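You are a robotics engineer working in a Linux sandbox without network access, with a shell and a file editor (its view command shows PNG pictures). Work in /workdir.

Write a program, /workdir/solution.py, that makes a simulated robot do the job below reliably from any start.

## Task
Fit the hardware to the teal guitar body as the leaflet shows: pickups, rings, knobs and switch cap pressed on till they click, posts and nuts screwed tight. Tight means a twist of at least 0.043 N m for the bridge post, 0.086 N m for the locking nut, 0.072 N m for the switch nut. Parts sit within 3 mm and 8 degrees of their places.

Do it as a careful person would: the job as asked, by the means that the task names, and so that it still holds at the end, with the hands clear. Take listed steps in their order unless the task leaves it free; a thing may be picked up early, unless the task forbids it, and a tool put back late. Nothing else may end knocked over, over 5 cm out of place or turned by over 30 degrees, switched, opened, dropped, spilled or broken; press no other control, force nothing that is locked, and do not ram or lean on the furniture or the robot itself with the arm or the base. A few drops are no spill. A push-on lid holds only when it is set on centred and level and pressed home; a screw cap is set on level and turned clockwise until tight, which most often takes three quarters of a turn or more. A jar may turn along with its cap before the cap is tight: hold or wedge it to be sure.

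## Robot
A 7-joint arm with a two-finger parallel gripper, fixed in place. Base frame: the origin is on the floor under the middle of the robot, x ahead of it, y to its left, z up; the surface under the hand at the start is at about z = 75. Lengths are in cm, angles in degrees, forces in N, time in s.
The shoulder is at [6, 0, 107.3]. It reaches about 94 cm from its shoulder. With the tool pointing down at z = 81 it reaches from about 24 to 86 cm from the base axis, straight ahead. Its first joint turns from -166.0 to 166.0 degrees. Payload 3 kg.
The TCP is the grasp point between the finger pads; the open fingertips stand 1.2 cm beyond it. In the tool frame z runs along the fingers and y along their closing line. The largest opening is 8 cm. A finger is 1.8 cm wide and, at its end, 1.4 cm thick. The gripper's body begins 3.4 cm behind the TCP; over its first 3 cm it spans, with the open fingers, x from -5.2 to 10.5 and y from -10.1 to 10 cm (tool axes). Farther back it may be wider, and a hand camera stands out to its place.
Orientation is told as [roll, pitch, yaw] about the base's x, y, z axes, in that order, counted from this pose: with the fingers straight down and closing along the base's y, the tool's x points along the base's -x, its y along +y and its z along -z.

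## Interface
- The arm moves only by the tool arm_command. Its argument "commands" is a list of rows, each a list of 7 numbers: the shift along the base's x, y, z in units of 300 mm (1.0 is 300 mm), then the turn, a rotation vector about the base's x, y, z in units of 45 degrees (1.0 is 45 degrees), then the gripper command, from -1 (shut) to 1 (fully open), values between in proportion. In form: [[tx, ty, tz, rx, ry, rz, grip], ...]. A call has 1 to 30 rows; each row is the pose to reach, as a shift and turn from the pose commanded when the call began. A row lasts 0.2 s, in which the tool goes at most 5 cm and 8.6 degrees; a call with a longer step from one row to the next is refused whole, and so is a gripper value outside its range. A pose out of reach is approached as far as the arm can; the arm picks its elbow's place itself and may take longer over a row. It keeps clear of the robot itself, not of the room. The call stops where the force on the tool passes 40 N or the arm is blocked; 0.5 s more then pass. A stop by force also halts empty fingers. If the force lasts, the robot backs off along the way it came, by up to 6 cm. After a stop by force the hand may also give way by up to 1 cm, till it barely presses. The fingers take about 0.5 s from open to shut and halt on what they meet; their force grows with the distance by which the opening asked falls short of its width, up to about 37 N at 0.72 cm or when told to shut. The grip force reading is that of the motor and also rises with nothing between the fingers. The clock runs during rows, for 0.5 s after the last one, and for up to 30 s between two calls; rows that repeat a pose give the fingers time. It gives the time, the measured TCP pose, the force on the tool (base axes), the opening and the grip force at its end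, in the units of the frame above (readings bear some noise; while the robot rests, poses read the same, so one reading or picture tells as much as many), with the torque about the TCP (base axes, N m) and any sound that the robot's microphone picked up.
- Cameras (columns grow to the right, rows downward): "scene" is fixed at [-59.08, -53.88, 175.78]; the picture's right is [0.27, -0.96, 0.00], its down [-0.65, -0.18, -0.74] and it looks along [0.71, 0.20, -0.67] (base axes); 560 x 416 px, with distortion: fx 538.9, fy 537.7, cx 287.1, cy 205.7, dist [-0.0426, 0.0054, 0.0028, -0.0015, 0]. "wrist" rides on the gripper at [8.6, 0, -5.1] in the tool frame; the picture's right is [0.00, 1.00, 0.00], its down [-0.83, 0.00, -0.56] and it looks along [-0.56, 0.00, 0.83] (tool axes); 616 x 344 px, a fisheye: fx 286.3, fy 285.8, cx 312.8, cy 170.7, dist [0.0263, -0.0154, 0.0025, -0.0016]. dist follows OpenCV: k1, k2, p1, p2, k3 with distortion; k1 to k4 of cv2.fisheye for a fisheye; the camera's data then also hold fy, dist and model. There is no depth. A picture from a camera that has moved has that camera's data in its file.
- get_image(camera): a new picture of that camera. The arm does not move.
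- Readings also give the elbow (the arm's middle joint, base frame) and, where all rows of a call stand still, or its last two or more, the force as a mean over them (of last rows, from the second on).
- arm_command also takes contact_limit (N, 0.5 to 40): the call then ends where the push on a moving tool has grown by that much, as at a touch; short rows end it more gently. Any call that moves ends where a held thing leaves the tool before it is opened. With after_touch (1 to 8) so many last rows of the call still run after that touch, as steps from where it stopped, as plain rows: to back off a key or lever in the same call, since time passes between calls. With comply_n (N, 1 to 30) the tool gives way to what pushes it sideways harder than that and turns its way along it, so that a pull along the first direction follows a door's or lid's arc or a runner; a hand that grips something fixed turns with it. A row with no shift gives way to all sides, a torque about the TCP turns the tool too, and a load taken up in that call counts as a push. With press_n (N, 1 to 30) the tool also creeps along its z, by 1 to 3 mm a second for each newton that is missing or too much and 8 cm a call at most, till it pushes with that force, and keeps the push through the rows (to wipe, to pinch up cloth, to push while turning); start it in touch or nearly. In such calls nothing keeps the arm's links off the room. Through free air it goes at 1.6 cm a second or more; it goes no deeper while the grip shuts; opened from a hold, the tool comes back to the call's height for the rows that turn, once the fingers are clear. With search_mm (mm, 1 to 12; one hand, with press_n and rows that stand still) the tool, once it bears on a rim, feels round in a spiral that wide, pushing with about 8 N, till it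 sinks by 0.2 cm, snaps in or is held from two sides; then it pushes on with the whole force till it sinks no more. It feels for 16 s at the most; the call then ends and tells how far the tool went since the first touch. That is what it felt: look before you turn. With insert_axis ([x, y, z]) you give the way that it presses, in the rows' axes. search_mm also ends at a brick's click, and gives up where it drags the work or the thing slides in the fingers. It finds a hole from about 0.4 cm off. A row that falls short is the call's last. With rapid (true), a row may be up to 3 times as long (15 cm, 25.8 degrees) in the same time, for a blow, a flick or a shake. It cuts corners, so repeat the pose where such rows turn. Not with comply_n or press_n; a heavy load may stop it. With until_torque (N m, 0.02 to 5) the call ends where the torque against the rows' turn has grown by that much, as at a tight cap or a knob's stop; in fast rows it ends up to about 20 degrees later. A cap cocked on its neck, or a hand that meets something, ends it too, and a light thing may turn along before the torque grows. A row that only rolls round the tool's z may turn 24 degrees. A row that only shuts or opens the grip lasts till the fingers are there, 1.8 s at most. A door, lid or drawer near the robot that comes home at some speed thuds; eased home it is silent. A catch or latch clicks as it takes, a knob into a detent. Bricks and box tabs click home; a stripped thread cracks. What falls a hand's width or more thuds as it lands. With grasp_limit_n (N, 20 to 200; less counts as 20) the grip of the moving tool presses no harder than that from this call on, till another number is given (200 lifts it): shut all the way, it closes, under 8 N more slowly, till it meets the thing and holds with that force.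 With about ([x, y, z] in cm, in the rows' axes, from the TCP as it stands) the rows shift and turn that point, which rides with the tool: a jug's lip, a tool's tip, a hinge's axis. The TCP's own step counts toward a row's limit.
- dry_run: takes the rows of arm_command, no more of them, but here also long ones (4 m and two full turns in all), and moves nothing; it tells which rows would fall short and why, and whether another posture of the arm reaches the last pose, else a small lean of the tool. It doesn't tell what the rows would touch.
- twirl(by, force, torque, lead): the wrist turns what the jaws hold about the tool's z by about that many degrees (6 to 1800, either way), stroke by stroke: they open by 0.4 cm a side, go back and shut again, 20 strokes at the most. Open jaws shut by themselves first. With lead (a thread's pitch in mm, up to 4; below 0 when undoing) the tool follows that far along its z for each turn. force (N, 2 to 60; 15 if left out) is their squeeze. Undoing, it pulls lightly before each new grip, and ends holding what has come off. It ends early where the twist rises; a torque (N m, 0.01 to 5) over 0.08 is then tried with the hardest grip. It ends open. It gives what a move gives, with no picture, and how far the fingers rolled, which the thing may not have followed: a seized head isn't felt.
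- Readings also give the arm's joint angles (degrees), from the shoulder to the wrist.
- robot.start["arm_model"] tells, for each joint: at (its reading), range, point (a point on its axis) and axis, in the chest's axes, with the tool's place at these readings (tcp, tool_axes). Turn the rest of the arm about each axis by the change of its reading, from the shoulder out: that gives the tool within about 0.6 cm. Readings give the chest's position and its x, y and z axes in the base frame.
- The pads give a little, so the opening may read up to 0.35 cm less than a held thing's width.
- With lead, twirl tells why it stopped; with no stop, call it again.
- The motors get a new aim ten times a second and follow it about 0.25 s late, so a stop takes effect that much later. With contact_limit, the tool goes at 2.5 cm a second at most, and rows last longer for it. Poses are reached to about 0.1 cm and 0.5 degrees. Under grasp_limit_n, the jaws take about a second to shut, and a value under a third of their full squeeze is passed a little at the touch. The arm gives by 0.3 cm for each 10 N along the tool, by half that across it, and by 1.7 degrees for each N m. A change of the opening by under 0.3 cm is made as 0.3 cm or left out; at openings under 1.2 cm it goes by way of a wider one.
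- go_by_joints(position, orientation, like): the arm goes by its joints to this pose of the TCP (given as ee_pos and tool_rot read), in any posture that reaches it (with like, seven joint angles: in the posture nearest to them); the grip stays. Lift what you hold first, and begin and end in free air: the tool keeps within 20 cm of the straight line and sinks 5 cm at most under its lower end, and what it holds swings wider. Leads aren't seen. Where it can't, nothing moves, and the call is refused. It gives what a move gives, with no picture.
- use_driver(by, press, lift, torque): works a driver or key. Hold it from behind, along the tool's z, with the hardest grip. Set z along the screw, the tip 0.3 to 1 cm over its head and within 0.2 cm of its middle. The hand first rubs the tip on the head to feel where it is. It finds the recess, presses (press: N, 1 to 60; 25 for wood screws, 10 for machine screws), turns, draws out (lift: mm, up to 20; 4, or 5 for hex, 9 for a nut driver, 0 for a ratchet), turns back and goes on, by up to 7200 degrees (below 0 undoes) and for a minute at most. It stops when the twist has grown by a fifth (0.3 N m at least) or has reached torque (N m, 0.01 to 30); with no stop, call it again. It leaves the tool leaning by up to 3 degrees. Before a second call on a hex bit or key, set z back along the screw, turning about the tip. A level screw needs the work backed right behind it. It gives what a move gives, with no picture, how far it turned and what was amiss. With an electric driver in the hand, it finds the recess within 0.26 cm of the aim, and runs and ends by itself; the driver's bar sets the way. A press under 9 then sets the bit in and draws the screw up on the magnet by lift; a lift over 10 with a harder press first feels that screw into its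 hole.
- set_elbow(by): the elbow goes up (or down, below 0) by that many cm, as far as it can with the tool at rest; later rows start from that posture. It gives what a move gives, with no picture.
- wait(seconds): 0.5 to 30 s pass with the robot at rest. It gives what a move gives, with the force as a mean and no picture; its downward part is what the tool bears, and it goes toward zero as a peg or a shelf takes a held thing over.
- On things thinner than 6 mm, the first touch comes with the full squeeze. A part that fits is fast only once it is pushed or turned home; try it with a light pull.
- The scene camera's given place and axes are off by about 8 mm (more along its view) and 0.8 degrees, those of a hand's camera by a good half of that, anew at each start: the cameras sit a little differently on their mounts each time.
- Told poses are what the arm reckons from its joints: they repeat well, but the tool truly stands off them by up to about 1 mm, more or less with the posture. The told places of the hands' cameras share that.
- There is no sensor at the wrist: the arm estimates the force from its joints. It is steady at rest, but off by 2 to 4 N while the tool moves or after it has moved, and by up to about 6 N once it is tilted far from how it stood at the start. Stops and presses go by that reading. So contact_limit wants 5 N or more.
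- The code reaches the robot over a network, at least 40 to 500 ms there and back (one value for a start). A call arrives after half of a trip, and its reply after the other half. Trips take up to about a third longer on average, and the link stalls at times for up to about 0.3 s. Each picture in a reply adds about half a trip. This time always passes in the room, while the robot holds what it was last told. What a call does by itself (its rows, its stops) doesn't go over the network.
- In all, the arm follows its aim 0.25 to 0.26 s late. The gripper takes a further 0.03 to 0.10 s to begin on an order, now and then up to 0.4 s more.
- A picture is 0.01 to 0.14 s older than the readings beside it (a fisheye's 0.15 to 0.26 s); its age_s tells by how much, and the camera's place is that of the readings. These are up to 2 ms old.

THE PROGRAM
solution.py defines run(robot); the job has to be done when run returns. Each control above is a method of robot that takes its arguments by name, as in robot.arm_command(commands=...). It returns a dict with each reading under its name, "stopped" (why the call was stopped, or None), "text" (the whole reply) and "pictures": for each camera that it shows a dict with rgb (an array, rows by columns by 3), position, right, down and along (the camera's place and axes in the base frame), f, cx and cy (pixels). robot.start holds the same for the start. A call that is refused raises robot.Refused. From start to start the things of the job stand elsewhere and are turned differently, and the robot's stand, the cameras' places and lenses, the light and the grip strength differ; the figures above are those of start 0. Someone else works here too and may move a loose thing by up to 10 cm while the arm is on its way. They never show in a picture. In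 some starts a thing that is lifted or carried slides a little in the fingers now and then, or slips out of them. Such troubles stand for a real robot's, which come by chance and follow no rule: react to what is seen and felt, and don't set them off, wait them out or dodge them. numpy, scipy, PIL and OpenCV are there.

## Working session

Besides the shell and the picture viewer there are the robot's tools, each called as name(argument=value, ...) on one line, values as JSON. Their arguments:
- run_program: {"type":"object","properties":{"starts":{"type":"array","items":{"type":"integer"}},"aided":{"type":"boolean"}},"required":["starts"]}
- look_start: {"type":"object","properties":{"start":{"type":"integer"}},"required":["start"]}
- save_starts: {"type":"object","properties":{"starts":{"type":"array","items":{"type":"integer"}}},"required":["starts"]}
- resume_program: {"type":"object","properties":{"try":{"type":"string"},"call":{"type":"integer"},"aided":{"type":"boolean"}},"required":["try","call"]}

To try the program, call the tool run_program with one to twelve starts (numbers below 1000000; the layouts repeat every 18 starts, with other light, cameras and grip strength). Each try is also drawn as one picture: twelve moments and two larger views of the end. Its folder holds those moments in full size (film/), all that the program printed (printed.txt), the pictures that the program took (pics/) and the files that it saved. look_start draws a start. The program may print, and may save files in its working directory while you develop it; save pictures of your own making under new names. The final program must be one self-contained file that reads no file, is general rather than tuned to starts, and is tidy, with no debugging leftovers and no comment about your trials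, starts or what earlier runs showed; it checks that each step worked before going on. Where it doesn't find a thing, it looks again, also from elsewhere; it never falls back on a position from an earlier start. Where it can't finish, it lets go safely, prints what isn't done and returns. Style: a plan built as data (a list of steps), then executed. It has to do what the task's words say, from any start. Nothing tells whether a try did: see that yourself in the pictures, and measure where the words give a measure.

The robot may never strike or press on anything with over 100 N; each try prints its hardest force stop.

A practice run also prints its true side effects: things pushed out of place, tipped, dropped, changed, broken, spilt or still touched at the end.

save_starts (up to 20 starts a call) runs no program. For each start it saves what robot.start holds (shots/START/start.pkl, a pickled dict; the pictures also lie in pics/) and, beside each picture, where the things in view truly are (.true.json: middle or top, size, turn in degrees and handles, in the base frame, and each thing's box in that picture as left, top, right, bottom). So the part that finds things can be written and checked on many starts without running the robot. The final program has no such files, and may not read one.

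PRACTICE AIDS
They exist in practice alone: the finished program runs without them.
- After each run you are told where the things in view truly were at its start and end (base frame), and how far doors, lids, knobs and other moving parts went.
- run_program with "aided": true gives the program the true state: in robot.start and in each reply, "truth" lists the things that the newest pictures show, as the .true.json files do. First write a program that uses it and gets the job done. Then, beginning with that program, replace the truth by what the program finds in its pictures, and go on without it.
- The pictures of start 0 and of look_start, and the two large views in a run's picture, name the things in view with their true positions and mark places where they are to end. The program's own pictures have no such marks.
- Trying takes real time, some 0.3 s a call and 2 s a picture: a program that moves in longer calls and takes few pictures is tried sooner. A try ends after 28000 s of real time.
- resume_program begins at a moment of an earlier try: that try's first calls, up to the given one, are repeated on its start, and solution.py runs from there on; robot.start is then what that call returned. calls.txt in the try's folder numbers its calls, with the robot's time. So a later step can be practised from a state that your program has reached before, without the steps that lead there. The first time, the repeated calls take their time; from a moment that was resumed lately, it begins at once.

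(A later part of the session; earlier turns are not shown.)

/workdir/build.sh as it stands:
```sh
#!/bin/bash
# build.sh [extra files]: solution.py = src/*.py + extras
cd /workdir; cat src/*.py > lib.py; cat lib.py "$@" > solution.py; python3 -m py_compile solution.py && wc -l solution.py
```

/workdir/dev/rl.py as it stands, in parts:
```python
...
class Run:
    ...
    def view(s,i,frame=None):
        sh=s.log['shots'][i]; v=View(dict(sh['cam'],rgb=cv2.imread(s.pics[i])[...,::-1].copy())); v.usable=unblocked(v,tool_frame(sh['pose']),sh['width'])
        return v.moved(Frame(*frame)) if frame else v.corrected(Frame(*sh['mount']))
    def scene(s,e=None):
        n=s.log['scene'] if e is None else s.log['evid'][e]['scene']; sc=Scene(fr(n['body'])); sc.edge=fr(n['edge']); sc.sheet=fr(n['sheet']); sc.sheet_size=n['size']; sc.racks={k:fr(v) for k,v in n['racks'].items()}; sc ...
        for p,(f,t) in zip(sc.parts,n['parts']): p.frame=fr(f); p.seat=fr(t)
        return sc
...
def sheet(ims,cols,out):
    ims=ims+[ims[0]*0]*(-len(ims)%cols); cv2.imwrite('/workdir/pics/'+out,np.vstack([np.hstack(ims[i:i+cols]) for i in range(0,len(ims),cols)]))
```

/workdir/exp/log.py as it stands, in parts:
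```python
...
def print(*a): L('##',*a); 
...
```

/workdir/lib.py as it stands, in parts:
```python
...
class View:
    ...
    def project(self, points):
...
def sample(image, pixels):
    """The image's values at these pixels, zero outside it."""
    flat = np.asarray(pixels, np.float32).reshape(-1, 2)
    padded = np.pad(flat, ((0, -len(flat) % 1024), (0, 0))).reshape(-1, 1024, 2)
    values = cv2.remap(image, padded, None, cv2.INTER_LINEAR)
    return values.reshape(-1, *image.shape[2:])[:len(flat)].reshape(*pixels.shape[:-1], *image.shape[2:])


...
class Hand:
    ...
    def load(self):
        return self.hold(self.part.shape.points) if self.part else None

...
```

```bash
cd /workdir; cat src/65_fit.py
```

```text
# ---------------------------------------------------------------- finding a part in pictures

EDGE, EDGE_WIDTH = 10, 0.25
NEARBY = grid(*[(0, -0.3, 0.3, -0.6, 0.6)] * 2, [0])
COMPASS = np.array([turn(Z, angle) @ X for angle in range(0, 360, 45)])


def wood_tint(views):
    colours = np.vstack([view.rgb[view.usable > 0][::7] for view in views]).astype(float)
    red, green, blue = colours.T
    wooden = (red > 1.12 * green) & (red < 1.8 * green) & (blue < 0.85 * green) & (blue > 0.3 * green) & (green > 25)
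    return np.median(colours[wooden] / green[wooden, None], 0)


def ramp(values, middle, half_width):
    return np.clip((values - middle) / half_width, -1, 1)


def rate_materials(rgb, bare, cell):
    """For each material, how well each pixel fits it rather than the wood or the teal round it: about -1 to 1."""
    def blur(image, reach):
        size = int(reach / cell) | 1
        return cv2.blur(cv2.blur(image, (size, size)), (size, size))

    def round_about(image, weight, default):
        return (blur(image * weight, 2.5) + 0.02 * default) / (blur(weight, 2.5) + 0.02)

    r, g, b = np.moveaxis(cv2.GaussianBlur(rgb, (0, 0), 0.04 / cell), -1, 0)
    light = (r + g) / 2
    red, blue, shade = (r - g) / (light + 6), (b - light) / (light + 6), np.log(light + 6)
    teal = ramp((r - g) / (light + 1.5), -0.7, -0.25)
    wood = (bare & (np.abs(red) < 0.1) & (blue > -0.45) & (blue < 0.2) & (light > 14)).astype(np.float32)
    red, blue = red - round_about(red, wood, 0.02), blue - round_about(blue, wood, -0.09)
    around = round_about(light, np.maximum(wood, teal > 0), 45)
    lit, brown = light / around, (light - b / 1.5) / (0.4 * around)
    grey = (blue / 0.52 - red / 0.22) / 2
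    rough = blur(np.abs(shade - blur(shade, 0.25)), 0.15)
    smooth = np.log(blur(light, 0.15) + 1)
    ring = np.array([np.roll(smooth, np.rint(way[:2] * 0.53 / cell).astype(int), (0, 1)) for way in COMPASS])
    rated = np.zeros((EDGE + 6, *light.shape), np.float32)
    rated[CHROME] = ramp(grey, 0.35, 0.25)
    rated[CREAM] = np.minimum(rated[CHROME], ramp(lit, 0.55, 0.2))
    rated[BLACK] = np.minimum(ramp(np.maximum(brown, 0) + 0.3 * lit, 0.5, -0.35), ramp(lit, 1.0, -0.4))
    rated[ORANGE] = ramp(red, 0.25, 0.12)
    rated[GOLD] = np.minimum(ramp(blue, -0.3, -0.15), 0.5 - rated[ORANGE])
    rated[INLAY] = 0.5 - 0.4 * np.maximum(rated[GOLD], 0)
    for material, standing_out in ((HOLE, ring.min(0) - smooth), (PIP, smooth - ring.max(0))):
        rated[material] = 0.5 + 2 * ramp(cv2.dilate(standing_out, np.ones((int(0.2 / cell) | 1,) * 2)), 0.08, 0.2)
    rated = np.minimum(rated, 2.5 - 1.75 * (teal + 1))
    rated[MIRROR] = 0.5 * np.maximum(ramp(grey, 0.2, 0.25), ramp(rough, 0.06, 0.04))
    looks = cv2.GaussianBlur(np.dstack([shade, 2 * red, blue]), (0, 0), 0.045 / cell)
    down, right = np.gradient(looks, cell, axis=(0, 1))
    across = np.array([np.linalg.norm(down * np.cos(a) - right * np.sin(a), axis=-1) for a in np.arange(6) * np.pi / 6])
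    rated[EDGE:] = 2 * (np.tanh(across / 2.5) - np.tanh(np.roll(across, 3, 0) / 2.5))
    return rated


class Patch:
    """What a picture shows round a place, laid out on a level plane and rated for each material."""

    def __init__(self, view, scene, centre, reach, cell):
        self.eye, self.level, self.cell = view.frame.p.astype(np.float32), float(centre[2]), cell
        self.corner = (centre[:2] - reach).astype(np.float32)
        steps = np.arange(-reach, reach, cell)
        self.rgb, known = from_above(view, Frame(centre), steps, steps)
        self.size = len(steps)
        plain, self.heights = np.zeros(known.shape, np.uint8), np.zeros(known.shape, np.float32)
        self.draw(plain, scene.edge(rectangle(TABLE, 0, -TABLE[1] / 2 - 0.2, 0)), 1)
        for outline, foot in scene.slabs():
            for z in np.linspace(foot, outline[0, 2], 8):
                self.draw(self.heights, at_height(outline, z), z)
        for outline in BODY_HOLLOWS:
            self.draw(self.heights, scene.body(at_height(outline, 0)), 0)
        for z in np.linspace(-BODY_THICKNESS, 0, 12):
            self.draw(plain, scene.body(at_height(BODY_OUTLINE * 1.01, z)), 0)
        self.draw(plain, scene.body(at_height(BODY_OUTLINE * 0.97, 0)), 1)
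        for outline in BODY_HOLLOWS:
            cv2.polylines(plain, [np.stack(self.pixels(scene.body(at_height(outline, 0))), -1)], True, 0, int(0.2 / cell))
        for points in [scene.stand()] + [np.vstack([outline, at_height(outline, foot)]) for outline, foot in scene.pins()]:
            self.hide(plain, points)
        self.known = cv2.erode(np.uint8(known) & plain, np.ones((int(0.25 / cell) | 1,) * 2, np.uint8)) > 0
        rated = rate_materials(self.rgb / scene.tint.astype(np.float32), self.known, cell)
        self.known[[0, -1]] = self.known[:, [0, -1]] = False
        self.rated = np.rint(rated * self.known * 50).astype(np.int8)

    def pixels(self, points):
        share = (self.eye[2] - self.level) / np.maximum(self.eye[2] - points[..., 2], 1) / self.cell
        return [np.clip((points[..., i] - self.eye[i]) * share + (self.eye[i] - self.corner[i]) / self.cell + 0.5,
                        -1e4, 1e4).astype(np.int32) for i in (0, 1)]

    def index(self, points):
        columns, rows = np.clip(self.pixels(points), 0, self.size - 1)
        return rows * self.size + columns

    def draw(self, image, outline, value):
        cv2.fillPoly(image, [np.stack(self.pixels(outline), -1)], float(value))

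    def hide(self, image, points):
        cv2.fillConvexPoly(image, cv2.convexHull(np.stack(self.pixels(points), -1)), 0)

    def forget(self, points):
        """Takes out of the ratings what shows a thing that is known."""
        mask = np.zeros(self.known.shape, np.uint8)
        mask.flat[self.index(points)] = 1
        mask = cv2.dilate(mask, np.ones((int(0.45 / self.cell) | 1,) * 2, np.uint8))
        self.rated[:, mask > 0] = 0
        self.known &= mask == 0


class Evidence:
    """Some pictures of a place, against which poses of a part are rated."""

    def __init__(self, views, scene, centre, reach, cell, *sought):
        self.patches = [Patch(view, scene, centre, reach, cell) for view in views]
        self.ground, self.relief = scene.ground(), scene.relief(*sought)
        for part in scene.others(*sought):
            self.forget(part)

    def forget(self, part):
        for patch in self.patches:
            patch.forget(part.points)

    def rate(self, shape, places, turns, coarseness):
        """For each pose, the area that looks like the part less the area that does not, and the area in view."""
        spots, normals, shown, materials = shape.skin(coarseness)
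        places, turns = places.astype(np.float32), turns.astype(np.float32)
        points = spots @ turns.transpose(0, 2, 1) + places[:, None]
        rising = turns[:, 2] @ normals.T
        shiny = (materials == CHROME) | (materials == CREAM)
        score, area = np.zeros((2, len(places)))
        for patch in self.patches:
            sight = unit(patch.eye - places)
            local = np.einsum("kij,ki->kj", turns, sight)
            facing = np.maximum(local @ normals.T, 0)
            index, line = patch.index(points), (local @ SIGHT_LINES.T).argmax(1)
            weight = facing * shown[line] * (points[..., 2] > patch.heights.take(index) - 0.3)
            looks = np.where(shiny & (2 * facing * rising - sight[:, 2:] < 0.15), MIRROR, materials)
            rated = patch.rated.take(looks * patch.size ** 2 + index)
            score += (weight * (rated if coarseness < 3 else np.maximum(rated, 0))).sum(1) / 50
            area += (weight * patch.known.take(index)).sum(1)
            if coarseness < 3:
                score += self.rate_outline(patch, shape.outline[line] @ turns.transpose(0, 2, 1), places, sight)
        return score, area

    @staticmethod
    def rate_outline(patch, outline, places, sight):
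        spots, stretches = np.split(outline, 2, 1)
        points = spots + places[:, None]
        along = stretches[..., :2] - stretches[..., 2:] * (sight[:, :2] / sight[:, 2:])[:, None]
        way = np.rint(np.arctan2(along[..., 1], along[..., 0]) * 6 / np.pi).astype(np.int32) % 6
        index = patch.index(points)
        weight = np.hypot(along[..., 0], along[..., 1]) * sight[:, 2:] * (points[..., 2] > patch.heights.take(index) - 0.3)
        return EDGE_WIDTH * (weight * patch.rated.take((EDGE + way) * patch.size ** 2 + index)).sum(1) / 50

    def merit(self, shape, places, turns, coarseness):
        """The rating of each pose, less a charge for reaching into the ground or for a half that nothing bears."""
        score, area = self.rate(shape, places, turns, coarseness)
        spots = shape.skin(2)[0] @ turns.transpose(0, 2, 1)
        points = spots + places[:, None]
        sunk = np.maximum(-self.ground.gap(points, -0.2) - 0.08, 0)
        gaps = points[..., 2] - self.relief.height(points, 0.2)
        afloat = np.max([np.where(spots @ way > -0.05, gaps, 9).min(1) for way in COMPASS], 0)
        upright = turns[:, 2, 2] > 0.7
        return score + area * (0.02 * upright - sunk - 0.5 * np.maximum(afloat - 0.1, 0))

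    def improve(self, shape, places, turns, coarseness, steps, tilting):
        """Each pose goes, again and again, to the mean of the best poses scattered round it."""
        chance = np.random.default_rng(0)
        levers = np.array([np.hypot(*np.delete(shape.size, axis)) / 2.5 for axis in range(3)])
        count = len(places)

        def changed(turns, changes):
            small = changes / levers if tilting else changes[..., :1] * turns[..., 2, :] / levers[2]
            return turns @ Rotation.from_rotvec(small.reshape(-1, 3)).as_matrix().reshape(*small.shape, 3)

        for step in steps:
            changes = chance.normal(size=(count, 20 if tilting else 12, 6)) * step
            changes = np.concatenate([changes, -changes], 1)
            merits = self.merit(shape, (places[:, None] + changes[..., :3]).reshape(-1, 3),
                                changed(turns[:, None], changes[..., 3:]).reshape(-1, 3, 3), coarseness)
            best = np.argsort(-merits.reshape(count, -1))[:, :7]
            change = np.einsum("k,nkc->nc", np.arange(7, 0, -1) / 28, changes[np.arange(count)[:, None], best])
            places, turns = places + change[:, :3], changed(turns, change[:, 3:])
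        merits = self.merit(shape, places, turns, coarseness)
        order = np.argsort(-merits)
        return places[order], turns[order], merits[order]

    def seeds(self, shape, spots, up, count):
        """The likeliest poses, none of them alike, of the part at these spots with this direction of it on top."""
        yaws = np.arange(0, 180, 10) if not shape.round else [0] if abs(up[2]) > 0.99 else np.arange(0, 360, 45)
        turns = np.array([turn(Z, yaw) @ turned_up(up) for yaw in yaws])
        places, turns = np.repeat(spots, len(turns), 0), np.tile(turns, (len(spots), 1, 1))
        scores = np.zeros(len(places))
        for i in range(0, len(places), 1000):
            some = slice(i, i + 1000)
            points = shape.skin(3)[0] @ turns[some].transpose(0, 2, 1)
            places[some, 2] = self.ground.height(places[some], 0.2) - points[..., 2].min(1)
            places[some, 2] -= np.minimum(self.ground.gap(points + places[some, None], -0.2), 0) / 2
            scores[some] = self.rate(shape, places[some], turns[some], 3)[0]
        chosen = []
        while len(chosen) < count and scores.max() > -1e9:
            chosen.append(scores.argmax())
            alike = np.abs(turns - turns[chosen[-1]]).max((1, 2)) < 0.8
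            scores[alike & (np.linalg.norm(places - places[chosen[-1]], axis=1) < 0.5 + 0.3 * shape.radius)] = -1e9
        return places[chosen], turns[chosen]

    def search(self, shape, spots, count=2):
        """The best pose of the part at or near any of these spots, its merit, and its merit for each cm2 in view.

        A pose that leans on something has to fit clearly better than one of the part's own rests.
        """
        leaning = [turn(Y, 45), turn(Y, 135)] if shape.round else [turn(axis, 20) for axis in (X, -X, Y, -Y)]
        step_near = np.ptp(self.ground.height(spots[0] + shape.radius * COMPASS, 0.2)) > 0.3
        seeds = [self.seeds(shape, spots, up, count) for up in [*shape.rests, *(np.array(leaning * int(step_near)).reshape(-1, 3, 3) @ Z)]]
        found = []
        for tilting, some in ((False, seeds[:len(shape.rests)]), (True, seeds)):
            places, turns, _ = self.improve(shape, *map(np.concatenate, zip(*some)), 2, np.geomspace(0.35, 0.08, 10), tilting)
            places, turns = np.r_[places[:3], places[:1]], np.r_[turns[:3], turns[:1] @ turn(Y, 180)]
            places, turns, merits = self.improve(shape, places, turns, 1, np.geomspace(0.12, 0.02, 10), tilting)
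            frame, area = Frame(places[0], turns[0]), self.rate(shape, places[:1], turns[:1], 1)[1][0] + np.prod(shape.size[:2])
            doubt = 0 if not tilting else 0.04 if shape.nearest_rest(frame.R[2:])[0][0] > 7 and self.uneven(shape, frame) else 0.25
            found.append((merits[0] - area * doubt, frame, merits[0], merits[0] / area))
        return max(found, key=lambda entry: entry[0])[1:]

    def uneven(self, shape, frame):
        return np.ptp(self.relief.height(frame(shape.points), 0.2)) > 0.3

    def scan(self, shape, spots):
        """Like search, among many spots. It goes on to less likely places as long as there is no good find."""
        places, turns = self.seeds(shape, spots, Z, 30)
        scores = self.rate(shape, places, turns, 3)[0]
        tried, best = [], (None, -np.inf, 0)
        for place, score in zip(places, scores):
            if len(tried) == 8 or (best[2] > 0.5 and (len(tried) > 2 or score < 0.5 * scores[0])):
                break
            if all(np.linalg.norm(place - other) > shape.radius for other in tried):
                tried.append(place)
                best = max(best, self.search(shape, place + NEARBY * max(1, shape.radius / 3), 1), key=lambda find: find[1])
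        return best
```

```bash
cd /workdir; ./build.sh exp/log.py; cd dev; cat > t13.py <<'E'
from rl import *
ims=[]
for st in (36,38,42,47,48,49,50,51,52,53,62,63):
    r=Run(27,st); sc=r.scene(0); best=None
    xs=np.arange(-21,21,0.1); ys=np.arange(30,0,-0.1)
    pts=sc.sheet(np.stack(np.broadcast_arrays(xs[None],ys[:,None],0),-1))
    for i in range(min(20,len(r.log['shots']))):
        v=r.view(i); px=v.project(pts); u=sample(v.usable,px)
        s=u.mean()
        if best is None or s>best[0]: best=(s,sample(v.rgb,px))
    im=best[1][...,::-1].astype(float); im=np.clip(im*200/np.percentile(im,90),0,255).astype(np.uint8)
    ims.append(np.ascontiguousarray(im))
sheet(ims,4,'leaf.png')
E
python3 t13.py
```

```text
2164 solution.py
```

View /workdir/pics/leaf.png

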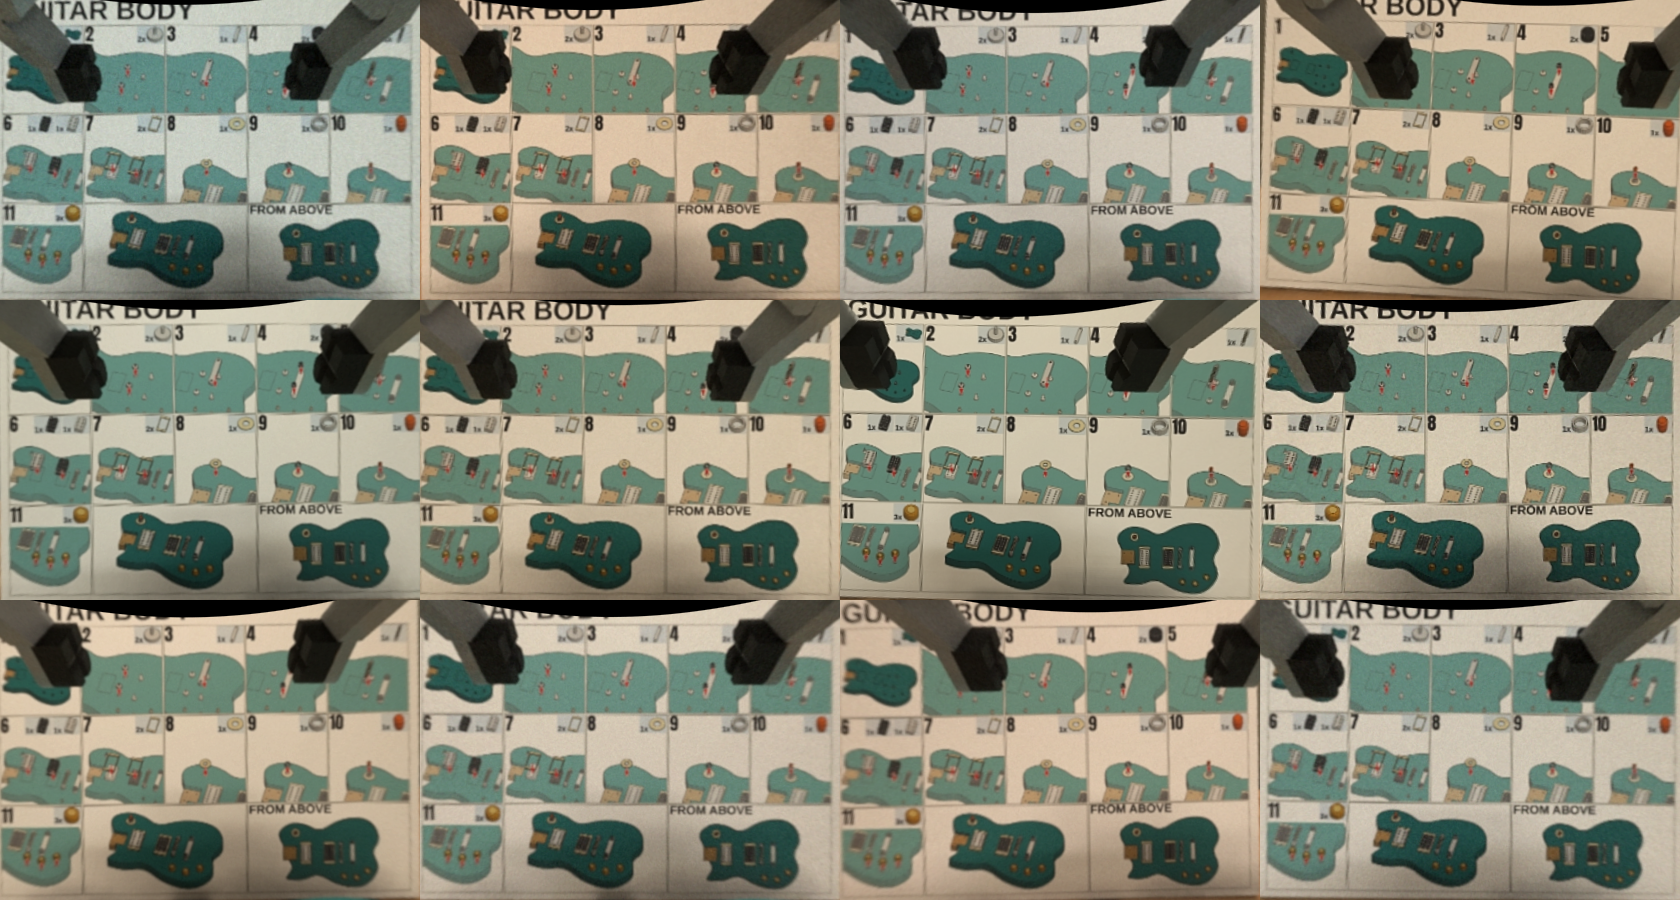

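run_program(starts=[36,38,54,55,56,57,58,59,60,61,68,80], aided=true)

```text
start 36: the program ran to its end; ended at 2175 s after 742 calls; force stops 1, the hardest at 40 N; side effects: none; picture: runs/028_start36/film.png
truly, at the start (base frame, cm): teal guitar body middle [39.0, -21.2, 78.2], turned -135.0 degrees; tailpiece middle [16.7, -59.1, 76.7], turned -172.0 degrees; bridge middle [19.5, -52.0, 76.8], turned -129.0 degrees; switch plate middle [60.5, 11.0, 77.2], turned -135.0 degrees; bridge post middle [15.0, -43.2, 77.1], turned 142.0 degrees; bridge post middle [25.5, -48.1, 77.1], turned 58.0 degrees; locking nut middle [2.2, -40.3, 76.7], turned 19.0 degrees; locking nut middle [6.5, -36.8, 76.7], turned -35.0 degrees; chrome pickup middle [68.8, -13.5, 77.1], turned -169.0 degrees; black pickup middle [75.0, -6.8, 77.2], turned -121.0 degrees; pickup ring middle [56.2, -0.3, 76.5], turned -16.0 degrees; pickup ring middle [70.2, 8.0, 76.3], turned -56.0 degrees; switch nut middle [66.1, 14.0, 75.4], turned 113.0 degrees; switch cap middle [68.5, -4.4, 76.7], turned -46.0 degrees; control knob middle [19.1, -41.0, 76.8], turned -28.0 degrees; control knob middle [3.5, -45.9, 76.8], turned -157.0 degrees
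truly, at the end (base frame, cm): teal guitar body middle [38.8, -20.5, 78.2], turned -137.0 degrees; tailpiece middle [31.7, -27.1, 80.1], turned -138.0 degrees; bridge middle [35.2, -23.9, 80.9], turned -137.0 degrees; switch plate middle [54.7, -17.1, 79.3], turned 166.0 degrees; bridge post middle [37.7, -26.6, 80.3], turned -177.0 degrees; bridge post middle [32.7, -21.1, 80.3], turned 86.0 degrees; locking nut middle [34.5, -30.1, 81.3], turned 44.0 degrees; locking nut middle [28.9, -24.1, 81.3], turned -20.0 degrees; chrome pickup middle [45.9, -13.9, 79.3], turned -137.0 degrees; black pickup middle [38.7, -20.6, 79.3], turned -137.0 degrees; pickup ring middle [45.9, -13.9, 79.6], turned -137.0 degrees; pickup ring middle [38.7, -20.6, 79.6], turned -137.0 degrees; switch nut middle [54.7, -17.2, 79.7], turned 39.0 degrees; switch cap middle [54.7, -17.2, 81.5], turned 88.0 degrees; control knob middle [23.4, -20.6, 80.1], turned -2.0 degrees; control knob middle [27.7, -17.5, 80.1], turned -111.0 degrees
16 fitted, 0 troubles; END cpu 137 real 2913

start 38: the program ran to its end; ended at 2939 s after 1088 calls; force stops 1, the hardest at 40 N; side effects: none; picture: runs/028_start38/film.png
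truly, at the start (base frame, cm): teal guitar body middle [31.8, 42.5, 78.2], turned -45.0 degrees; tailpiece middle [64.0, 18.9, 76.7], turned 146.0 degrees; bridge middle [62.1, 24.2, 76.8], turned -45.0 degrees; switch plate middle [-0.2, 64.1, 77.2], turned -44.0 degrees; bridge post middle [51.7, 19.9, 77.1], turned -58.0 degrees; bridge post middle [71.3, 26.8, 75.7], turned 144.0 degrees; locking nut middle [44.7, 17.4, 76.7], turned -75.0 degrees; locking nut middle [46.1, 5.7, 75.6], turned 152.0 degrees; chrome pickup middle [22.7, 70.6, 77.2], turned -143.0 degrees; black pickup middle [13.8, 62.1, 77.2], turned -118.0 degrees; pickup ring middle [-5.8, 62.4, 76.1], turned 30.0 degrees; pickup ring middle [1.9, 72.6, 76.3], turned -78.0 degrees; switch nut middle [3.5, 50.9, 75.3], turned 6.0 degrees; switch cap middle [11.8, 78.2, 76.7], turned 32.0 degrees; control knob middle [47.0, 23.1, 76.3], turned -124.0 degrees; control knob middle [56.4, 9.8, 76.8], turned -54.0 degrees
truly, at the end (base frame, cm): teal guitar body middle [31.9, 41.9, 78.2], turned -46.0 degrees; tailpiece middle [38.6, 34.9, 80.1], turned 133.0 degrees; bridge middle [35.3, 38.3, 80.9], turned -46.0 degrees; switch plate middle [28.4, 57.7, 79.3], turned -96.0 degrees; bridge post middle [32.6, 35.8, 80.3], turned -91.0 degrees; locking nut middle [41.6, 37.7, 81.3], turned -61.0 degrees; locking nut middle [35.6, 32.1, 81.3], turned 163.0 degrees; chrome pickup middle [25.2, 48.9, 79.3], turned 134.0 degrees; black pickup middle [32.0, 41.8, 79.3], turned 134.0 degrees; pickup ring middle [32.0, 41.8, 79.6], turned -46.0 degrees; pickup ring middle [25.2, 48.9, 79.6], turned 134.0 degrees; switch nut middle [28.4, 57.8, 79.7], turned -1.0 degrees; switch cap middle [28.4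, 57.8, 81.5], turned -153.0 degrees; control knob middle [37.4, 25.2, 80.1], turned 149.0 degrees; control knob middle [29.0, 30.7, 80.1], turned -22.0 degrees; control knob middle [32.2, 26.6, 80.1], turned -97.0 degrees
16 fitted, 4 troubles; END cpu 175 real 3638

start 54: the program ran to its end; ended at 2264 s after 841 calls; force stops 0; side effects: none; picture: runs/028_start54/film.png
truly, at the start (base frame, cm): teal guitar body middle [39.0, -21.2, 78.2], turned -135.0 degrees; tailpiece middle [16.7, -59.1, 76.7], turned -172.0 degrees; bridge middle [19.5, -52.0, 76.8], turned -129.0 degrees; switch plate middle [60.5, 11.0, 77.2], turned -135.0 degrees; bridge post middle [15.0, -43.2, 77.1], turned 142.0 degrees; bridge post middle [25.5, -48.1, 77.1], turned 58.0 degrees; locking nut middle [2.2, -40.3, 76.7], turned 19.0 degrees; locking nut middle [6.5, -36.8, 76.7], turned -35.0 degrees; chrome pickup middle [68.8, -13.5, 77.1], turned -169.0 degrees; black pickup middle [75.0, -6.8, 77.2], turned -121.0 degrees; pickup ring middle [56.2, -0.3, 76.5], turned -16.0 degrees; pickup ring middle [70.2, 8.0, 76.3], turned -56.0 degrees; switch nut middle [66.1, 14.0, 75.4], turned 113.0 degrees; switch cap middle [68.5, -4.4, 76.7], turned -46.0 degrees; control knob middle [19.1, -41.0, 76.8], turned -28.0 degrees; control knob middle [3.5, -45.9, 76.8], turned -157.0 degrees
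truly, at the end (base frame, cm): teal guitar body middle [38.4, -20.6, 78.2], turned -135.0 degrees; tailpiece middle [31.6, -27.4, 80.1], turned -135.0 degrees; bridge middle [34.9, -24.1, 80.9], turned -135.0 degrees; switch plate middle [54.2, -16.8, 79.3], turned 169.0 degrees; bridge post middle [37.6, -26.7, 80.3], turned -172.0 degrees; bridge post middle [32.4, -21.5, 80.3], turned 87.0 degrees; locking nut middle [34.4, -30.4, 81.3], turned 53.0 degrees; locking nut middle [28.7, -24.6, 81.3], turned -7.0 degrees; chrome pickup middle [45.3, -13.8, 79.3], turned -136.0 degrees; black pickup middle [38.4, -20.7, 79.3], turned -135.0 degrees; pickup ring middle [45.3, -13.8, 79.6], turned -135.0 degrees; pickup ring middle [38.4, -20.7, 79.6], turned -135.0 degrees; switch nut middle [54.2, -16.8, 79.7], turned 18.0 degrees; switch cap middle [54.2, -16.8, 81.5], turned -121.0 degrees; control knob middle [23.1, -21.2, 80.1], turned 0.0 degrees; control knob middle [27.2, -18.0, 80.1], turned -109.0 degrees
16 fitted, 2 troubles; END cpu 141 real 3164

start 55: the program ran to its end; ended at 2035 s after 704 calls; force stops 0; side effects: none; picture: runs/028_start55/film.png
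truly, at the start (base frame, cm): teal guitar body middle [62.6, 7.5, 78.2], turned -90.0 degrees; tailpiece middle [75.7, -33.4, 76.7], turned -82.0 degrees; bridge middle [69.7, -29.5, 76.8], turned -91.0 degrees; switch plate middle [55.1, 46.0, 77.2], turned -87.0 degrees; bridge post middle [69.8, -19.5, 75.9], turned -144.0 degrees; bridge post middle [76.3, -22.4, 77.1], turned 0.0 degrees; locking nut middle [59.9, -17.0, 75.6], turned 53.0 degrees; locking nut middle [53.1, -29.1, 76.7], turned 69.0 degrees; chrome pickup middle [73.3, 38.3, 77.2], turned -87.0 degrees; black pickup middle [77.3, 47.5, 77.2], turned -32.0 degrees; pickup ring middle [60.3, 41.3, 76.5], turned 126.0 degrees; pickup ring middle [54.8, 50.2, 76.4], turned 78.0 degrees; switch nut middle [54.1, 33.4, 76.5], turned -16.0 degrees; switch cap middle [73.9, 30.9, 75.5], turned -144.0 degrees; control knob middle [49.7, -20.8, 76.8], turned -70.0 degrees; control knob middle [59.4, -26.1, 76.8], turned 50.0 degrees
truly, at the end (base frame, cm): teal guitar body middle [62.5, 7.4, 78.2], turned -90.0 degrees; tailpiece middle [62.5, -2.4, 80.1], turned -90.0 degrees; bridge middle [62.5, 2.4, 80.9], turned -90.0 degrees; switch plate middle [71.0, 21.3, 79.3], turned -131.0 degrees; bridge post middle [58.8, 2.5, 80.3], turned -164.0 degrees; bridge post middle [66.2, 2.5, 80.3], turned 18.0 degrees; locking nut middle [58.4, -2.3, 81.3], turned 92.0 degrees; locking nut middle [66.6, -2.3, 81.3], turned 89.0 degrees; chrome pickup middle [62.5, 17.1, 79.3], turned -90.0 degrees; black pickup middle [62.5, 7.3, 79.3], turned -90.0 degrees; pickup ring middle [62.5, 17.1, 79.6], turned 90.0 degrees; pickup ring middle [62.5, 7.3, 79.6], turned 90.0 degrees; switch nut middle [70.9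, 21.3, 79.7], turned -53.0 degrees; switch cap middle [70.9, 21.3, 81.5], turned -178.0 degrees; control knob middle [54.9, -8.5, 80.1], turned -44.0 degrees; control knob middle [52.1, -3.9, 80.1], turned 75.0 degrees
16 fitted, 0 troubles; END cpu 132 real 2825

start 56: the program ran to its end; ended at 2380 s after 916 calls; force stops 0; side effects: none; picture: runs/028_start56/film.png
truly, at the start (base frame, cm): teal guitar body middle [31.8, 42.5, 78.2], turned -45.0 degrees; tailpiece middle [64.0, 18.9, 76.7], turned 146.0 degrees; bridge middle [62.1, 24.2, 76.8], turned -45.0 degrees; switch plate middle [-0.2, 64.1, 77.2], turned -44.0 degrees; bridge post middle [51.7, 19.9, 77.1], turned -58.0 degrees; bridge post middle [71.3, 26.8, 75.7], turned 144.0 degrees; locking nut middle [44.7, 17.4, 76.7], turned -75.0 degrees; locking nut middle [46.1, 5.7, 75.6], turned 152.0 degrees; chrome pickup middle [22.7, 70.6, 77.2], turned -143.0 degrees; black pickup middle [13.8, 62.1, 77.2], turned -118.0 degrees; pickup ring middle [-5.8, 62.4, 76.1], turned 30.0 degrees; pickup ring middle [1.9, 72.6, 76.3], turned -78.0 degrees; switch nut middle [3.5, 50.9, 75.3], turned 6.0 degrees; switch cap middle [11.8, 78.2, 76.7], turned 32.0 degrees; control knob middle [47.0, 23.1, 76.3], turned -124.0 degrees; control knob middle [56.4, 9.8, 76.8], turned -54.0 degrees
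truly, at the end (base frame, cm): teal guitar body middle [31.5, 42.4, 78.2], turned -46.0 degrees; tailpiece middle [38.3, 35.5, 80.1], turned 134.0 degrees; bridge middle [35.0, 38.9, 80.9], turned -46.0 degrees; switch plate middle [27.9, 58.3, 79.3], turned -73.0 degrees; bridge post middle [37.6, 41.5, 80.3], turned -35.0 degrees; bridge post middle [32.3, 36.4, 80.3], turned -149.0 degrees; locking nut middle [41.2, 38.3, 81.3], turned -73.0 degrees; locking nut middle [35.3, 32.6, 81.3], turned 175.0 degrees; chrome pickup middle [24.8, 49.4, 79.3], turned 134.0 degrees; black pickup middle [31.6, 42.4, 79.3], turned 135.0 degrees; pickup ring middle [31.6, 42.4, 79.6], turned 135.0 degrees; pickup ring middle [24.8, 49.4, 79.6], turned 133.0 degrees; switch nut middle [27.9, 58.3, 79.7], turned -5.0 degrees; switch cap middle [27.9, 58.3, 81.5], turned -30.0 degrees; control knob middle [37.1, 25.7, 80.1], turned 149.0 degrees; control knob middle [28.7, 31.3, 80.1], turned -21.0 degrees
16 fitted, 2 troubles; END cpu 153 real 3340

start 57: the program ran to its end; ended at 2292 s after 859 calls; force stops 0; side effects: none; picture: runs/028_start57/film.png
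truly, at the start (base frame, cm): teal guitar body middle [57.6, 12.5, 78.2], turned -90.0 degrees; tailpiece middle [66.0, -26.4, 76.7], turned -90.0 degrees; bridge middle [51.4, -31.0, 75.6], turned -24.0 degrees; switch plate middle [47.8, 48.8, 77.2], turned -81.0 degrees; bridge post middle [69.4, -20.2, 77.1], turned -133.0 degrees; bridge post middle [46.7, -13.5, 77.1], turned 168.0 degrees; locking nut middle [59.6, -23.2, 76.7], turned 89.0 degrees; locking nut middle [44.7, -17.1, 76.7], turned 14.0 degrees; chrome pickup middle [68.9, 42.7, 77.2], turned -108.0 degrees; black pickup middle [67.6, 54.5, 77.2], turned 154.0 degrees; pickup ring middle [57.2, 41.6, 76.5], turned -81.0 degrees; pickup ring middle [53.4, 51.3, 76.5], turned 159.0 degrees; switch nut middle [45.4, 51.0, 76.5], turned -107.0 degrees; switch cap middle [61.1, 55.9, 75.5], turned 78.0 degrees; control knob middle [71.9, -30.3, 76.3], turned 159.0 degrees; control knob middle [53.9, -14.8, 76.8], turned -145.0 degrees
truly, at the end (base frame, cm): teal guitar body middle [57.2, 12.0, 78.2], turned -90.0 degrees; tailpiece middle [57.1, 2.3, 80.1], turned -91.0 degrees; bridge middle [57.2, 7.1, 80.9], turned 90.0 degrees; switch plate middle [65.8, 25.9, 79.3], turned -133.0 degrees; bridge post middle [53.5, 7.1, 80.3], turned -109.0 degrees; bridge post middle [60.9, 7.1, 80.3], turned -169.0 degrees; locking nut middle [53.1, 2.4, 81.3], turned 83.0 degrees; locking nut middle [61.3, 2.3, 81.3], turned 24.0 degrees; chrome pickup middle [57.3, 21.7, 79.3], turned -90.0 degrees; black pickup middle [57.2, 11.9, 79.3], turned 89.0 degrees; pickup ring middle [57.2, 11.9, 79.6], turned -91.0 degrees; pickup ring middle [57.3, 21.7, 79.6], turned 90.0 degrees; switch nut middle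 [65.8, 25.8, 79.7], turned -102.0 degrees; switch cap middle [65.8, 25.8, 81.5], turned 73.0 degrees; control knob middle [46.8, 0.8, 80.1], turned -105.0 degrees; control knob middle [47.4, 6.0, 80.1], turned -129.0 degrees
16 fitted, 0 troubles; END cpu 168 real 3104

start 58: the program ran to its end; ended at 2239 s after 833 calls; force stops 0; side effects: none; picture: runs/028_start58/film.png
truly, at the start (base frame, cm): teal guitar body middle [52.6, 7.5, 78.2], turned -90.0 degrees; tailpiece middle [50.5, -35.1, 76.6], turned 4.0 degrees; bridge middle [53.9, -18.9, 76.8], turned -120.0 degrees; switch plate middle [44.0, 45.9, 77.2], turned -96.0 degrees; bridge post middle [38.7, -22.4, 76.0], turned -2.0 degrees; bridge post middle [39.0, -29.2, 76.0], turned 58.0 degrees; locking nut middle [45.8, -32.9, 76.7], turned 87.0 degrees; locking nut middle [70.7, -22.4, 75.6], turned 51.0 degrees; chrome pickup middle [61.2, 33.9, 77.2], turned 25.0 degrees; black pickup middle [57.7, 47.0, 77.2], turned -147.0 degrees; pickup ring middle [51.2, 36.4, 76.5], turned -96.0 degrees; pickup ring middle [45.5, 46.6, 76.5], turned 102.0 degrees; switch nut middle [36.2, 46.0, 75.4], turned 88.0 degrees; switch cap middle [41.1, 32.9, 75.5], turned -88.0 degrees; control knob middle [61.9, -22.8, 76.8], turned 11.0 degrees; control knob middle [57.1, -35.5, 76.2], turned 4.0 degrees
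truly, at the end (base frame, cm): teal guitar body middle [52.3, 7.5, 78.2], turned -90.0 degrees; tailpiece middle [52.4, -2.2, 80.1], turned -90.0 degrees; bridge middle [52.3, 2.6, 80.9], turned -90.0 degrees; switch plate middle [60.7, 21.5, 79.3], turned -145.0 degrees; bridge post middle [48.6, 2.6, 80.3], turned 101.0 degrees; locking nut middle [56.4, -2.2, 81.3], turned 114.0 degrees; locking nut middle [48.2, -2.2, 81.3], turned 75.0 degrees; chrome pickup middle [52.3, 17.2, 79.3], turned -90.0 degrees; black pickup middle [52.3, 7.4, 79.3], turned 90.0 degrees; pickup ring middle [52.3, 17.2, 79.6], turned -90.0 degrees; pickup ring middle [52.3, 7.4, 79.6], turned 90.0 degrees; switch nut middle [60.7, 21.4, 79.7], turned 75.0 degrees; switch cap middle [60.7, 21.4, 81.5], turned -106.0 degrees; control knob middle [42.5, 1.4, 80.1], turned -13.0 degrees; control knob middle [41.9, -3.8, 80.1], turned -103.0 degrees; control knob middle [44.7, -8.4, 80.1], turned 105.0 degrees
16 fitted, 1 troubles; END cpu 157 real 3009

start 59: the program ran to its end; ended at 1899 s after 664 calls; force stops 3, the hardest at 40 N; side effects: none; picture: runs/028_start59/film.png
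truly, at the start (base frame, cm): teal guitar body middle [42.6, 12.5, 78.2], turned -90.0 degrees; tailpiece middle [31.2, -18.3, 76.7], turned -31.0 degrees; bridge middle [51.0, -21.8, 76.8], turned -90.0 degrees; switch plate middle [34.9, 50.3, 77.2], turned -89.0 degrees; bridge post middle [57.4, -15.6, 77.1], turned -113.0 degrees; bridge post middle [46.8, -28.3, 77.1], turned -157.0 degrees; locking nut middle [41.1, -28.7, 76.7], turned 101.0 degrees; locking nut middle [39.2, -11.5, 75.6], turned 56.0 degrees; chrome pickup middle [54.0, 40.0, 77.2], turned 125.0 degrees; black pickup middle [54.7, 53.4, 77.2], turned 103.0 degrees; pickup ring middle [44.5, 39.8, 76.5], turned -178.0 degrees; pickup ring middle [40.3, 53.5, 76.5], turned -10.0 degrees; switch nut middle [33.5, 40.8, 76.5], turned 151.0 degrees; switch cap middle [33.6, 55.3, 75.5], turned 89.0 degrees; control knob middle [53.6, -25.1, 76.8], turned 98.0 degrees; control knob middle [51.2, -17.8, 76.8], turned 50.0 degrees
truly, at the end (base frame, cm): teal guitar body middle [41.8, 12.8, 78.2], turned -91.0 degrees; tailpiece middle [41.6, 3.1, 80.1], turned 88.0 degrees; bridge middle [41.7, 7.9, 80.9], turned -91.0 degrees; switch plate middle [50.6, 26.5, 79.3], turned -152.0 degrees; bridge post middle [45.4, 7.8, 80.3], turned -98.0 degrees; bridge post middle [38.0, 8.0, 80.3], turned -127.0 degrees; locking nut middle [45.7, 3.0, 81.3], turned 121.0 degrees; locking nut middle [37.5, 3.2, 81.3], turned -46.0 degrees; chrome pickup middle [42.1, 22.5, 79.3], turned 89.0 degrees; black pickup middle [41.8, 12.7, 79.3], turned 89.0 degrees; pickup ring middle [41.8, 12.7, 79.6], turned 89.0 degrees; pickup ring middle [42.1, 22.5, 79.6], turned -91.0 degrees; switch nut middle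 [50.6, 26.5, 79.7], turned 133.0 degrees; switch cap middle [50.6, 26.5, 81.5], turned -105.0 degrees; control knob middle [31.2, 1.8, 80.1], turned 126.0 degrees; control knob middle [31.9, 7.0, 80.1], turned 25.0 degrees
16 fitted, 0 troubles; END cpu 132 real 2663

start 60: the program ran to its end; ended at 1998 s after 748 calls; force stops 0; side effects: none; picture: runs/028_start60/film.png
truly, at the start (base frame, cm): teal guitar body middle [38.9, 42.5, 78.2], turned -45.0 degrees; tailpiece middle [80.0, 23.2, 76.7], turned 134.0 degrees; bridge middle [71.1, 24.9, 76.8], turned -48.0 degrees; switch plate middle [7.3, 65.8, 77.2], turned -48.0 degrees; bridge post middle [59.4, 26.2, 77.1], turned -14.0 degrees; bridge post middle [62.5, 7.3, 77.1], turned 97.0 degrees; locking nut middle [71.2, 29.5, 76.7], turned -66.0 degrees; locking nut middle [67.5, 33.2, 76.7], turned -89.0 degrees; chrome pickup middle [29.6, 72.1, 77.2], turned 77.0 degrees; black pickup middle [19.5, 81.4, 77.2], turned 38.0 degrees; pickup ring middle [20.8, 64.8, 76.5], turned 76.0 degrees; pickup ring middle [8.8, 73.1, 76.3], turned -70.0 degrees; switch nut middle [11.9, 61.9, 76.5], turned 65.0 degrees; switch cap middle [6.3, 59.6, 76.7], turned 39.0 degrees; control knob middle [64.0, 18.6, 76.8], turned -127.0 degrees; control knob middle [56.4, 9.8, 76.8], turned -38.0 degrees
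truly, at the end (base frame, cm): teal guitar body middle [38.9, 42.1, 78.2], turned -45.0 degrees; tailpiece middle [45.8, 35.2, 80.1], turned 134.0 degrees; bridge middle [42.5, 38.6, 80.9], turned -45.0 degrees; switch plate middle [35.3, 57.9, 79.3], turned -92.0 degrees; bridge post middle [45.1, 41.2, 80.3], turned 3.0 degrees; bridge post middle [39.8, 36.0, 80.3], turned 158.0 degrees; locking nut middle [42.9, 32.3, 81.3], turned 2.0 degrees; locking nut middle [48.7, 38.1, 81.3], turned -129.0 degrees; chrome pickup middle [32.2, 49.0, 79.3], turned 135.0 degrees; black pickup middle [39.1, 42.0, 79.3], turned 135.0 degrees; pickup ring middle [32.2, 49.0, 79.6], turned -45.0 degrees; pickup ring middle [39.1, 42.0, 79.6], turned 135.0 degrees; switch nut middle [35.2, 57.9, 79.7], turned 19.0 degrees; switch cap middle [35.2, 57.9, 81.5], turned -150.0 degrees; control knob middle [36.3, 30.9, 80.1], turned -100.0 degrees; control knob middle [39.5, 26.8, 80.1], turned -2.0 degrees
16 fitted, 3 troubles; END cpu 138 real 2768

start 61: the program ran to its end; ended at 2179 s after 789 calls; force stops 1, the hardest at 40 N; side effects: none; picture: runs/028_start61/film.png
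truly, at the start (base frame, cm): teal guitar body middle [52.6, 12.5, 78.2], turned -90.0 degrees; tailpiece middle [63.8, -26.1, 76.7], turned -91.0 degrees; bridge middle [68.2, -16.8, 76.8], turned -177.0 degrees; switch plate middle [44.2, 48.1, 77.2], turned -86.0 degrees; bridge post middle [51.8, -15.0, 77.1], turned 75.0 degrees; bridge post middle [40.4, -16.8, 75.7], turned -50.0 degrees; locking nut middle [38.6, -29.5, 75.6], turned 113.0 degrees; locking nut middle [44.7, -12.9, 76.7], turned 179.0 degrees; chrome pickup middle [68.0, 40.4, 77.1], turned 144.0 degrees; black pickup middle [62.8, 54.7, 76.7], turned 96.0 degrees; pickup ring middle [52.9, 40.0, 76.5], turned -86.0 degrees; pickup ring middle [52.3, 48.3, 76.5], turned -86.0 degrees; switch nut middle [39.2, 49.0, 76.5], turned -22.0 degrees; switch cap middle [40.3, 40.2, 76.7], turned 49.0 degrees; control knob middle [58.8, -13.2, 76.8], turned -133.0 degrees; control knob middle [50.1, -24.5, 76.8], turned 83.0 degrees
truly, at the end (base frame, cm): teal guitar body middle [52.3, 12.7, 78.2], turned -90.0 degrees; tailpiece middle [52.3, 3.0, 80.1], turned -90.0 degrees; bridge middle [52.3, 7.8, 80.9], turned 90.0 degrees; switch plate middle [60.8, 26.6, 79.3], turned -136.0 degrees; bridge post middle [56.0, 7.8, 80.3], turned 106.0 degrees; bridge post middle [48.6, 7.8, 80.3], turned 54.0 degrees; locking nut middle [48.2, 3.0, 81.3], turned 143.0 degrees; locking nut middle [56.4, 3.0, 81.3], turned -176.0 degrees; chrome pickup middle [52.3, 22.4, 79.3], turned -90.0 degrees; black pickup middle [52.3, 12.6, 79.3], turned 90.0 degrees; pickup ring middle [52.3, 12.6, 79.6], turned -90.0 degrees; pickup ring middle [52.3, 22.4, 79.6], turned -90.0 degrees; switch nut middle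 [60.7, 26.6, 79.7], turned -78.0 degrees; switch cap middle [60.7, 26.6, 81.5], turned 135.0 degrees; control knob middle [41.9, 1.4, 80.1], turned -119.0 degrees; control knob middle [42.5, 6.6, 80.1], turned 110.0 degrees
16 fitted, 0 troubles; END cpu 138 real 3168

start 68: the program ran to its end; ended at 2391 s after 968 calls; force stops 2, the hardest at 40 N; side effects: none; picture: runs/028_start68/film.png
truly, at the start (base frame, cm): teal guitar body middle [42.6, 7.5, 78.2], turned -90.0 degrees; tailpiece middle [29.3, -22.1, 76.7], turned -140.0 degrees; bridge middle [57.0, -33.2, 76.6], turned 146.0 degrees; switch plate middle [35.0, 45.5, 77.2], turned -90.0 degrees; bridge post middle [51.0, -18.7, 75.9], turned 14.0 degrees; bridge post middle [45.8, -32.9, 77.1], turned -179.0 degrees; locking nut middle [50.5, -35.4, 76.7], turned 58.0 degrees; locking nut middle [41.8, -34.2, 76.7], turned 170.0 degrees; chrome pickup middle [52.7, 36.8, 77.2], turned -90.0 degrees; black pickup middle [58.1, 43.2, 77.1], turned -107.0 degrees; pickup ring middle [43.1, 36.8, 76.5], turned -90.0 degrees; pickup ring middle [43.1, 45.2, 76.5], turned -90.0 degrees; switch nut middle [40.3, 50.3, 75.3], turned 89.0 degrees; switch cap middle [50.4, 43.7, 76.7], turned -83.0 degrees; control knob middle [40.9, -28.1, 76.8], turned 178.0 degrees; control knob middle [44.2, -18.7, 76.3], turned -110.0 degrees
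truly, at the end (base frame, cm): teal guitar body middle [42.0, 7.3, 78.2], turned -89.0 degrees; tailpiece middle [42.1, -2.5, 80.1], turned -90.0 degrees; bridge middle [42.1, 2.4, 80.9], turned -89.0 degrees; switch plate middle [50.2, 21.3, 79.3], turned -149.0 degrees; bridge post middle [38.4, 2.3, 80.3], turned 13.0 degrees; bridge post middle [45.8, 2.4, 80.3], turned 18.0 degrees; locking nut middle [46.3, -2.4, 81.3], turned 85.0 degrees; locking nut middle [38.1, -2.5, 81.3], turned -161.0 degrees; chrome pickup middle [41.9, 16.9, 79.3], turned -89.0 degrees; black pickup middle [42.0, 7.1, 79.3], turned 91.0 degrees; pickup ring middle [42.0, 7.1, 79.6], turned -89.0 degrees; pickup ring middle [41.9, 16.9, 79.6], turned -89.0 degrees; switch nut middle [50.2, 21.3, 79.7], turned 9.0 degrees; switch cap middle [50.2, 21.3, 81.5], turned -74.0 degrees; control knob middle [32.3, 1.0, 80.1], turned -141.0 degrees; control knob middle [34.7, -8.8, 80.1], turned 165.0 degrees
16 fitted, 1 troubles; END cpu 166 real 3367

start 80: the program ran to its end; ended at 2117 s after 745 calls; force stops 3, the hardest at 40 N; side effects: none; picture: runs/028_start80/film.png
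truly, at the start (base frame, cm): teal guitar body middle [42.6, -2.5, 78.2], turned -90.0 degrees; tailpiece middle [57.8, -45.2, 75.5], turned 111.0 degrees; bridge middle [34.8, -36.8, 76.8], turned -112.0 degrees; switch plate middle [31.7, 35.3, 77.2], turned -79.0 degrees; bridge post middle [44.3, -32.1, 77.1], turned 155.0 degrees; bridge post middle [40.1, -28.3, 77.1], turned -20.0 degrees; locking nut middle [32.3, -45.5, 75.6], turned 66.0 degrees; locking nut middle [45.9, -26.4, 75.8], turned -178.0 degrees; chrome pickup middle [56.2, 31.1, 77.1], turned 163.0 degrees; black pickup middle [49.1, 38.5, 77.2], turned -79.0 degrees; pickup ring middle [41.3, 28.4, 76.5], turned -79.0 degrees; pickup ring middle [39.7, 36.6, 76.5], turned -79.0 degrees; switch nut middle [28.9, 31.7, 76.5], turned -112.0 degrees; switch cap middle [48.1, 29.4, 76.7], turned 16.0 degrees; control knob middle [44.8, -44.0, 76.8], turned 56.0 degrees; control knob middle [49.2, -33.0, 76.8], turned 171.0 degrees
truly, at the end (base frame, cm): teal guitar body middle [42.2, -2.5, 78.2], turned -91.0 degrees; tailpiece middle [42.0, -12.2, 80.1], turned 89.0 degrees; bridge middle [42.1, -7.5, 80.9], turned -91.0 degrees; switch plate middle [50.8, 11.2, 79.3], turned -134.0 degrees; bridge post middle [38.4, -7.4, 80.3], turned -161.0 degrees; bridge post middle [45.8, -7.5, 80.3], turned 22.0 degrees; locking nut middle [46.2, -12.3, 81.3], turned 146.0 degrees; locking nut middle [38.0, -12.2, 81.3], turned -176.0 degrees; chrome pickup middle [42.3, 7.2, 79.3], turned 89.0 degrees; black pickup middle [42.2, -2.6, 79.3], turned -91.0 degrees; pickup ring middle [42.3, 7.2, 79.6], turned -91.0 degrees; pickup ring middle [42.2, -2.6, 79.6], turned -91.0 degrees; switch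 nut middle [50.8, 11.2, 79.7], turned -171.0 degrees; switch cap middle [50.8, 11.2, 81.5], turned -105.0 degrees; control knob middle [32.3, -8.5, 80.1], turned 104.0 degrees; control knob middle [34.4, -18.3, 80.1], turned -152.0 degrees
16 fitted, 1 troubles; END cpu 122 real 2951
```

```bash
cd /workdir; grep -l "crack" runs/02[278]_*/log.txt; grep -h -o "heard: [a-z ,]*" runs/02[78]_*/log.txt | sed 's/ the .*//' | sort | uniq -c; cd dev; cat > t14.py <<'E'
from rl import *
import os,re
for d in sorted(glob.glob('/workdir/runs/02[78]_start*')):
    log=pickle.load(open(d+'/log.pkl','rb')); first={}; last={}
    for sh in log['shots']:
        for t in sh['truth']:
            if t['name'] in('switch plate','switch nut','pickup ring','tailpiece','bridge','locking nut','chrome pickup','black pickup'):
                (last if t['centre'][2]>79.1 and t['centre'][2]<81.4 else first).setdefault(t['name'],[]).append(t['tilt'])
    print(d[-11:],'loose>100:',{k:max(v) for k,v in first.items() if max(v)>100},'| seated:',{k:v[-2:] for k,v in last.items() if max(v[-2:])>1})
E
python3 t14.py
```

```text
    182 heard: snap stopped in row 
      1 heard: thud
027_start36 loose>100: {'switch nut': 180} | seated: {}
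027_start38 loose>100: {} | seated: {}
027_start42 loose>100: {} | seated: {}
027_start47 loose>100: {} | seated: {}
027_start48 loose>100: {} | seated: {}
027_start49 loose>100: {'bridge': 180, 'switch nut': 180} | seated: {'switch nut': [180, 180]}
027_start50 loose>100: {} | seated: {}
027_start51 loose>100: {'locking nut': 180} | seated: {}
027_start52 loose>100: {} | seated: {}
027_start53 loose>100: {} | seated: {}
027_start62 loose>100: {} | seated: {}
027_start63 loose>100: {'locking nut': 180, 'switch nut': 180} | seated: {'switch nut': [180, 180]}
028_start36 loose>100: {'switch nut': 180} | seated: {'switch nut': [180, 180]}
028_start38 loose>100: {} | seated: {}
028_start54 loose>100: {'switch nut': 180} | seated: {'switch nut': [180, 180]}
028_start55 loose>100: {} | seated: {}
028_start56 loose>100: {} | seated: {}
028_start57 loose>100: {} | seated: {}
028_start58 loose>100: {'locking nut': 180, 'switch nut': 180} | seated: {'switch nut': [180, 180]}
028_start59 loose>100: {} | seated: {}
028_start60 loose>100: {} | seated: {}
028_start61 loose>100: {} | seated: {}
028_start68 loose>100: {} | seated: {}
028_start80 loose>100: {} | seated: {}
```

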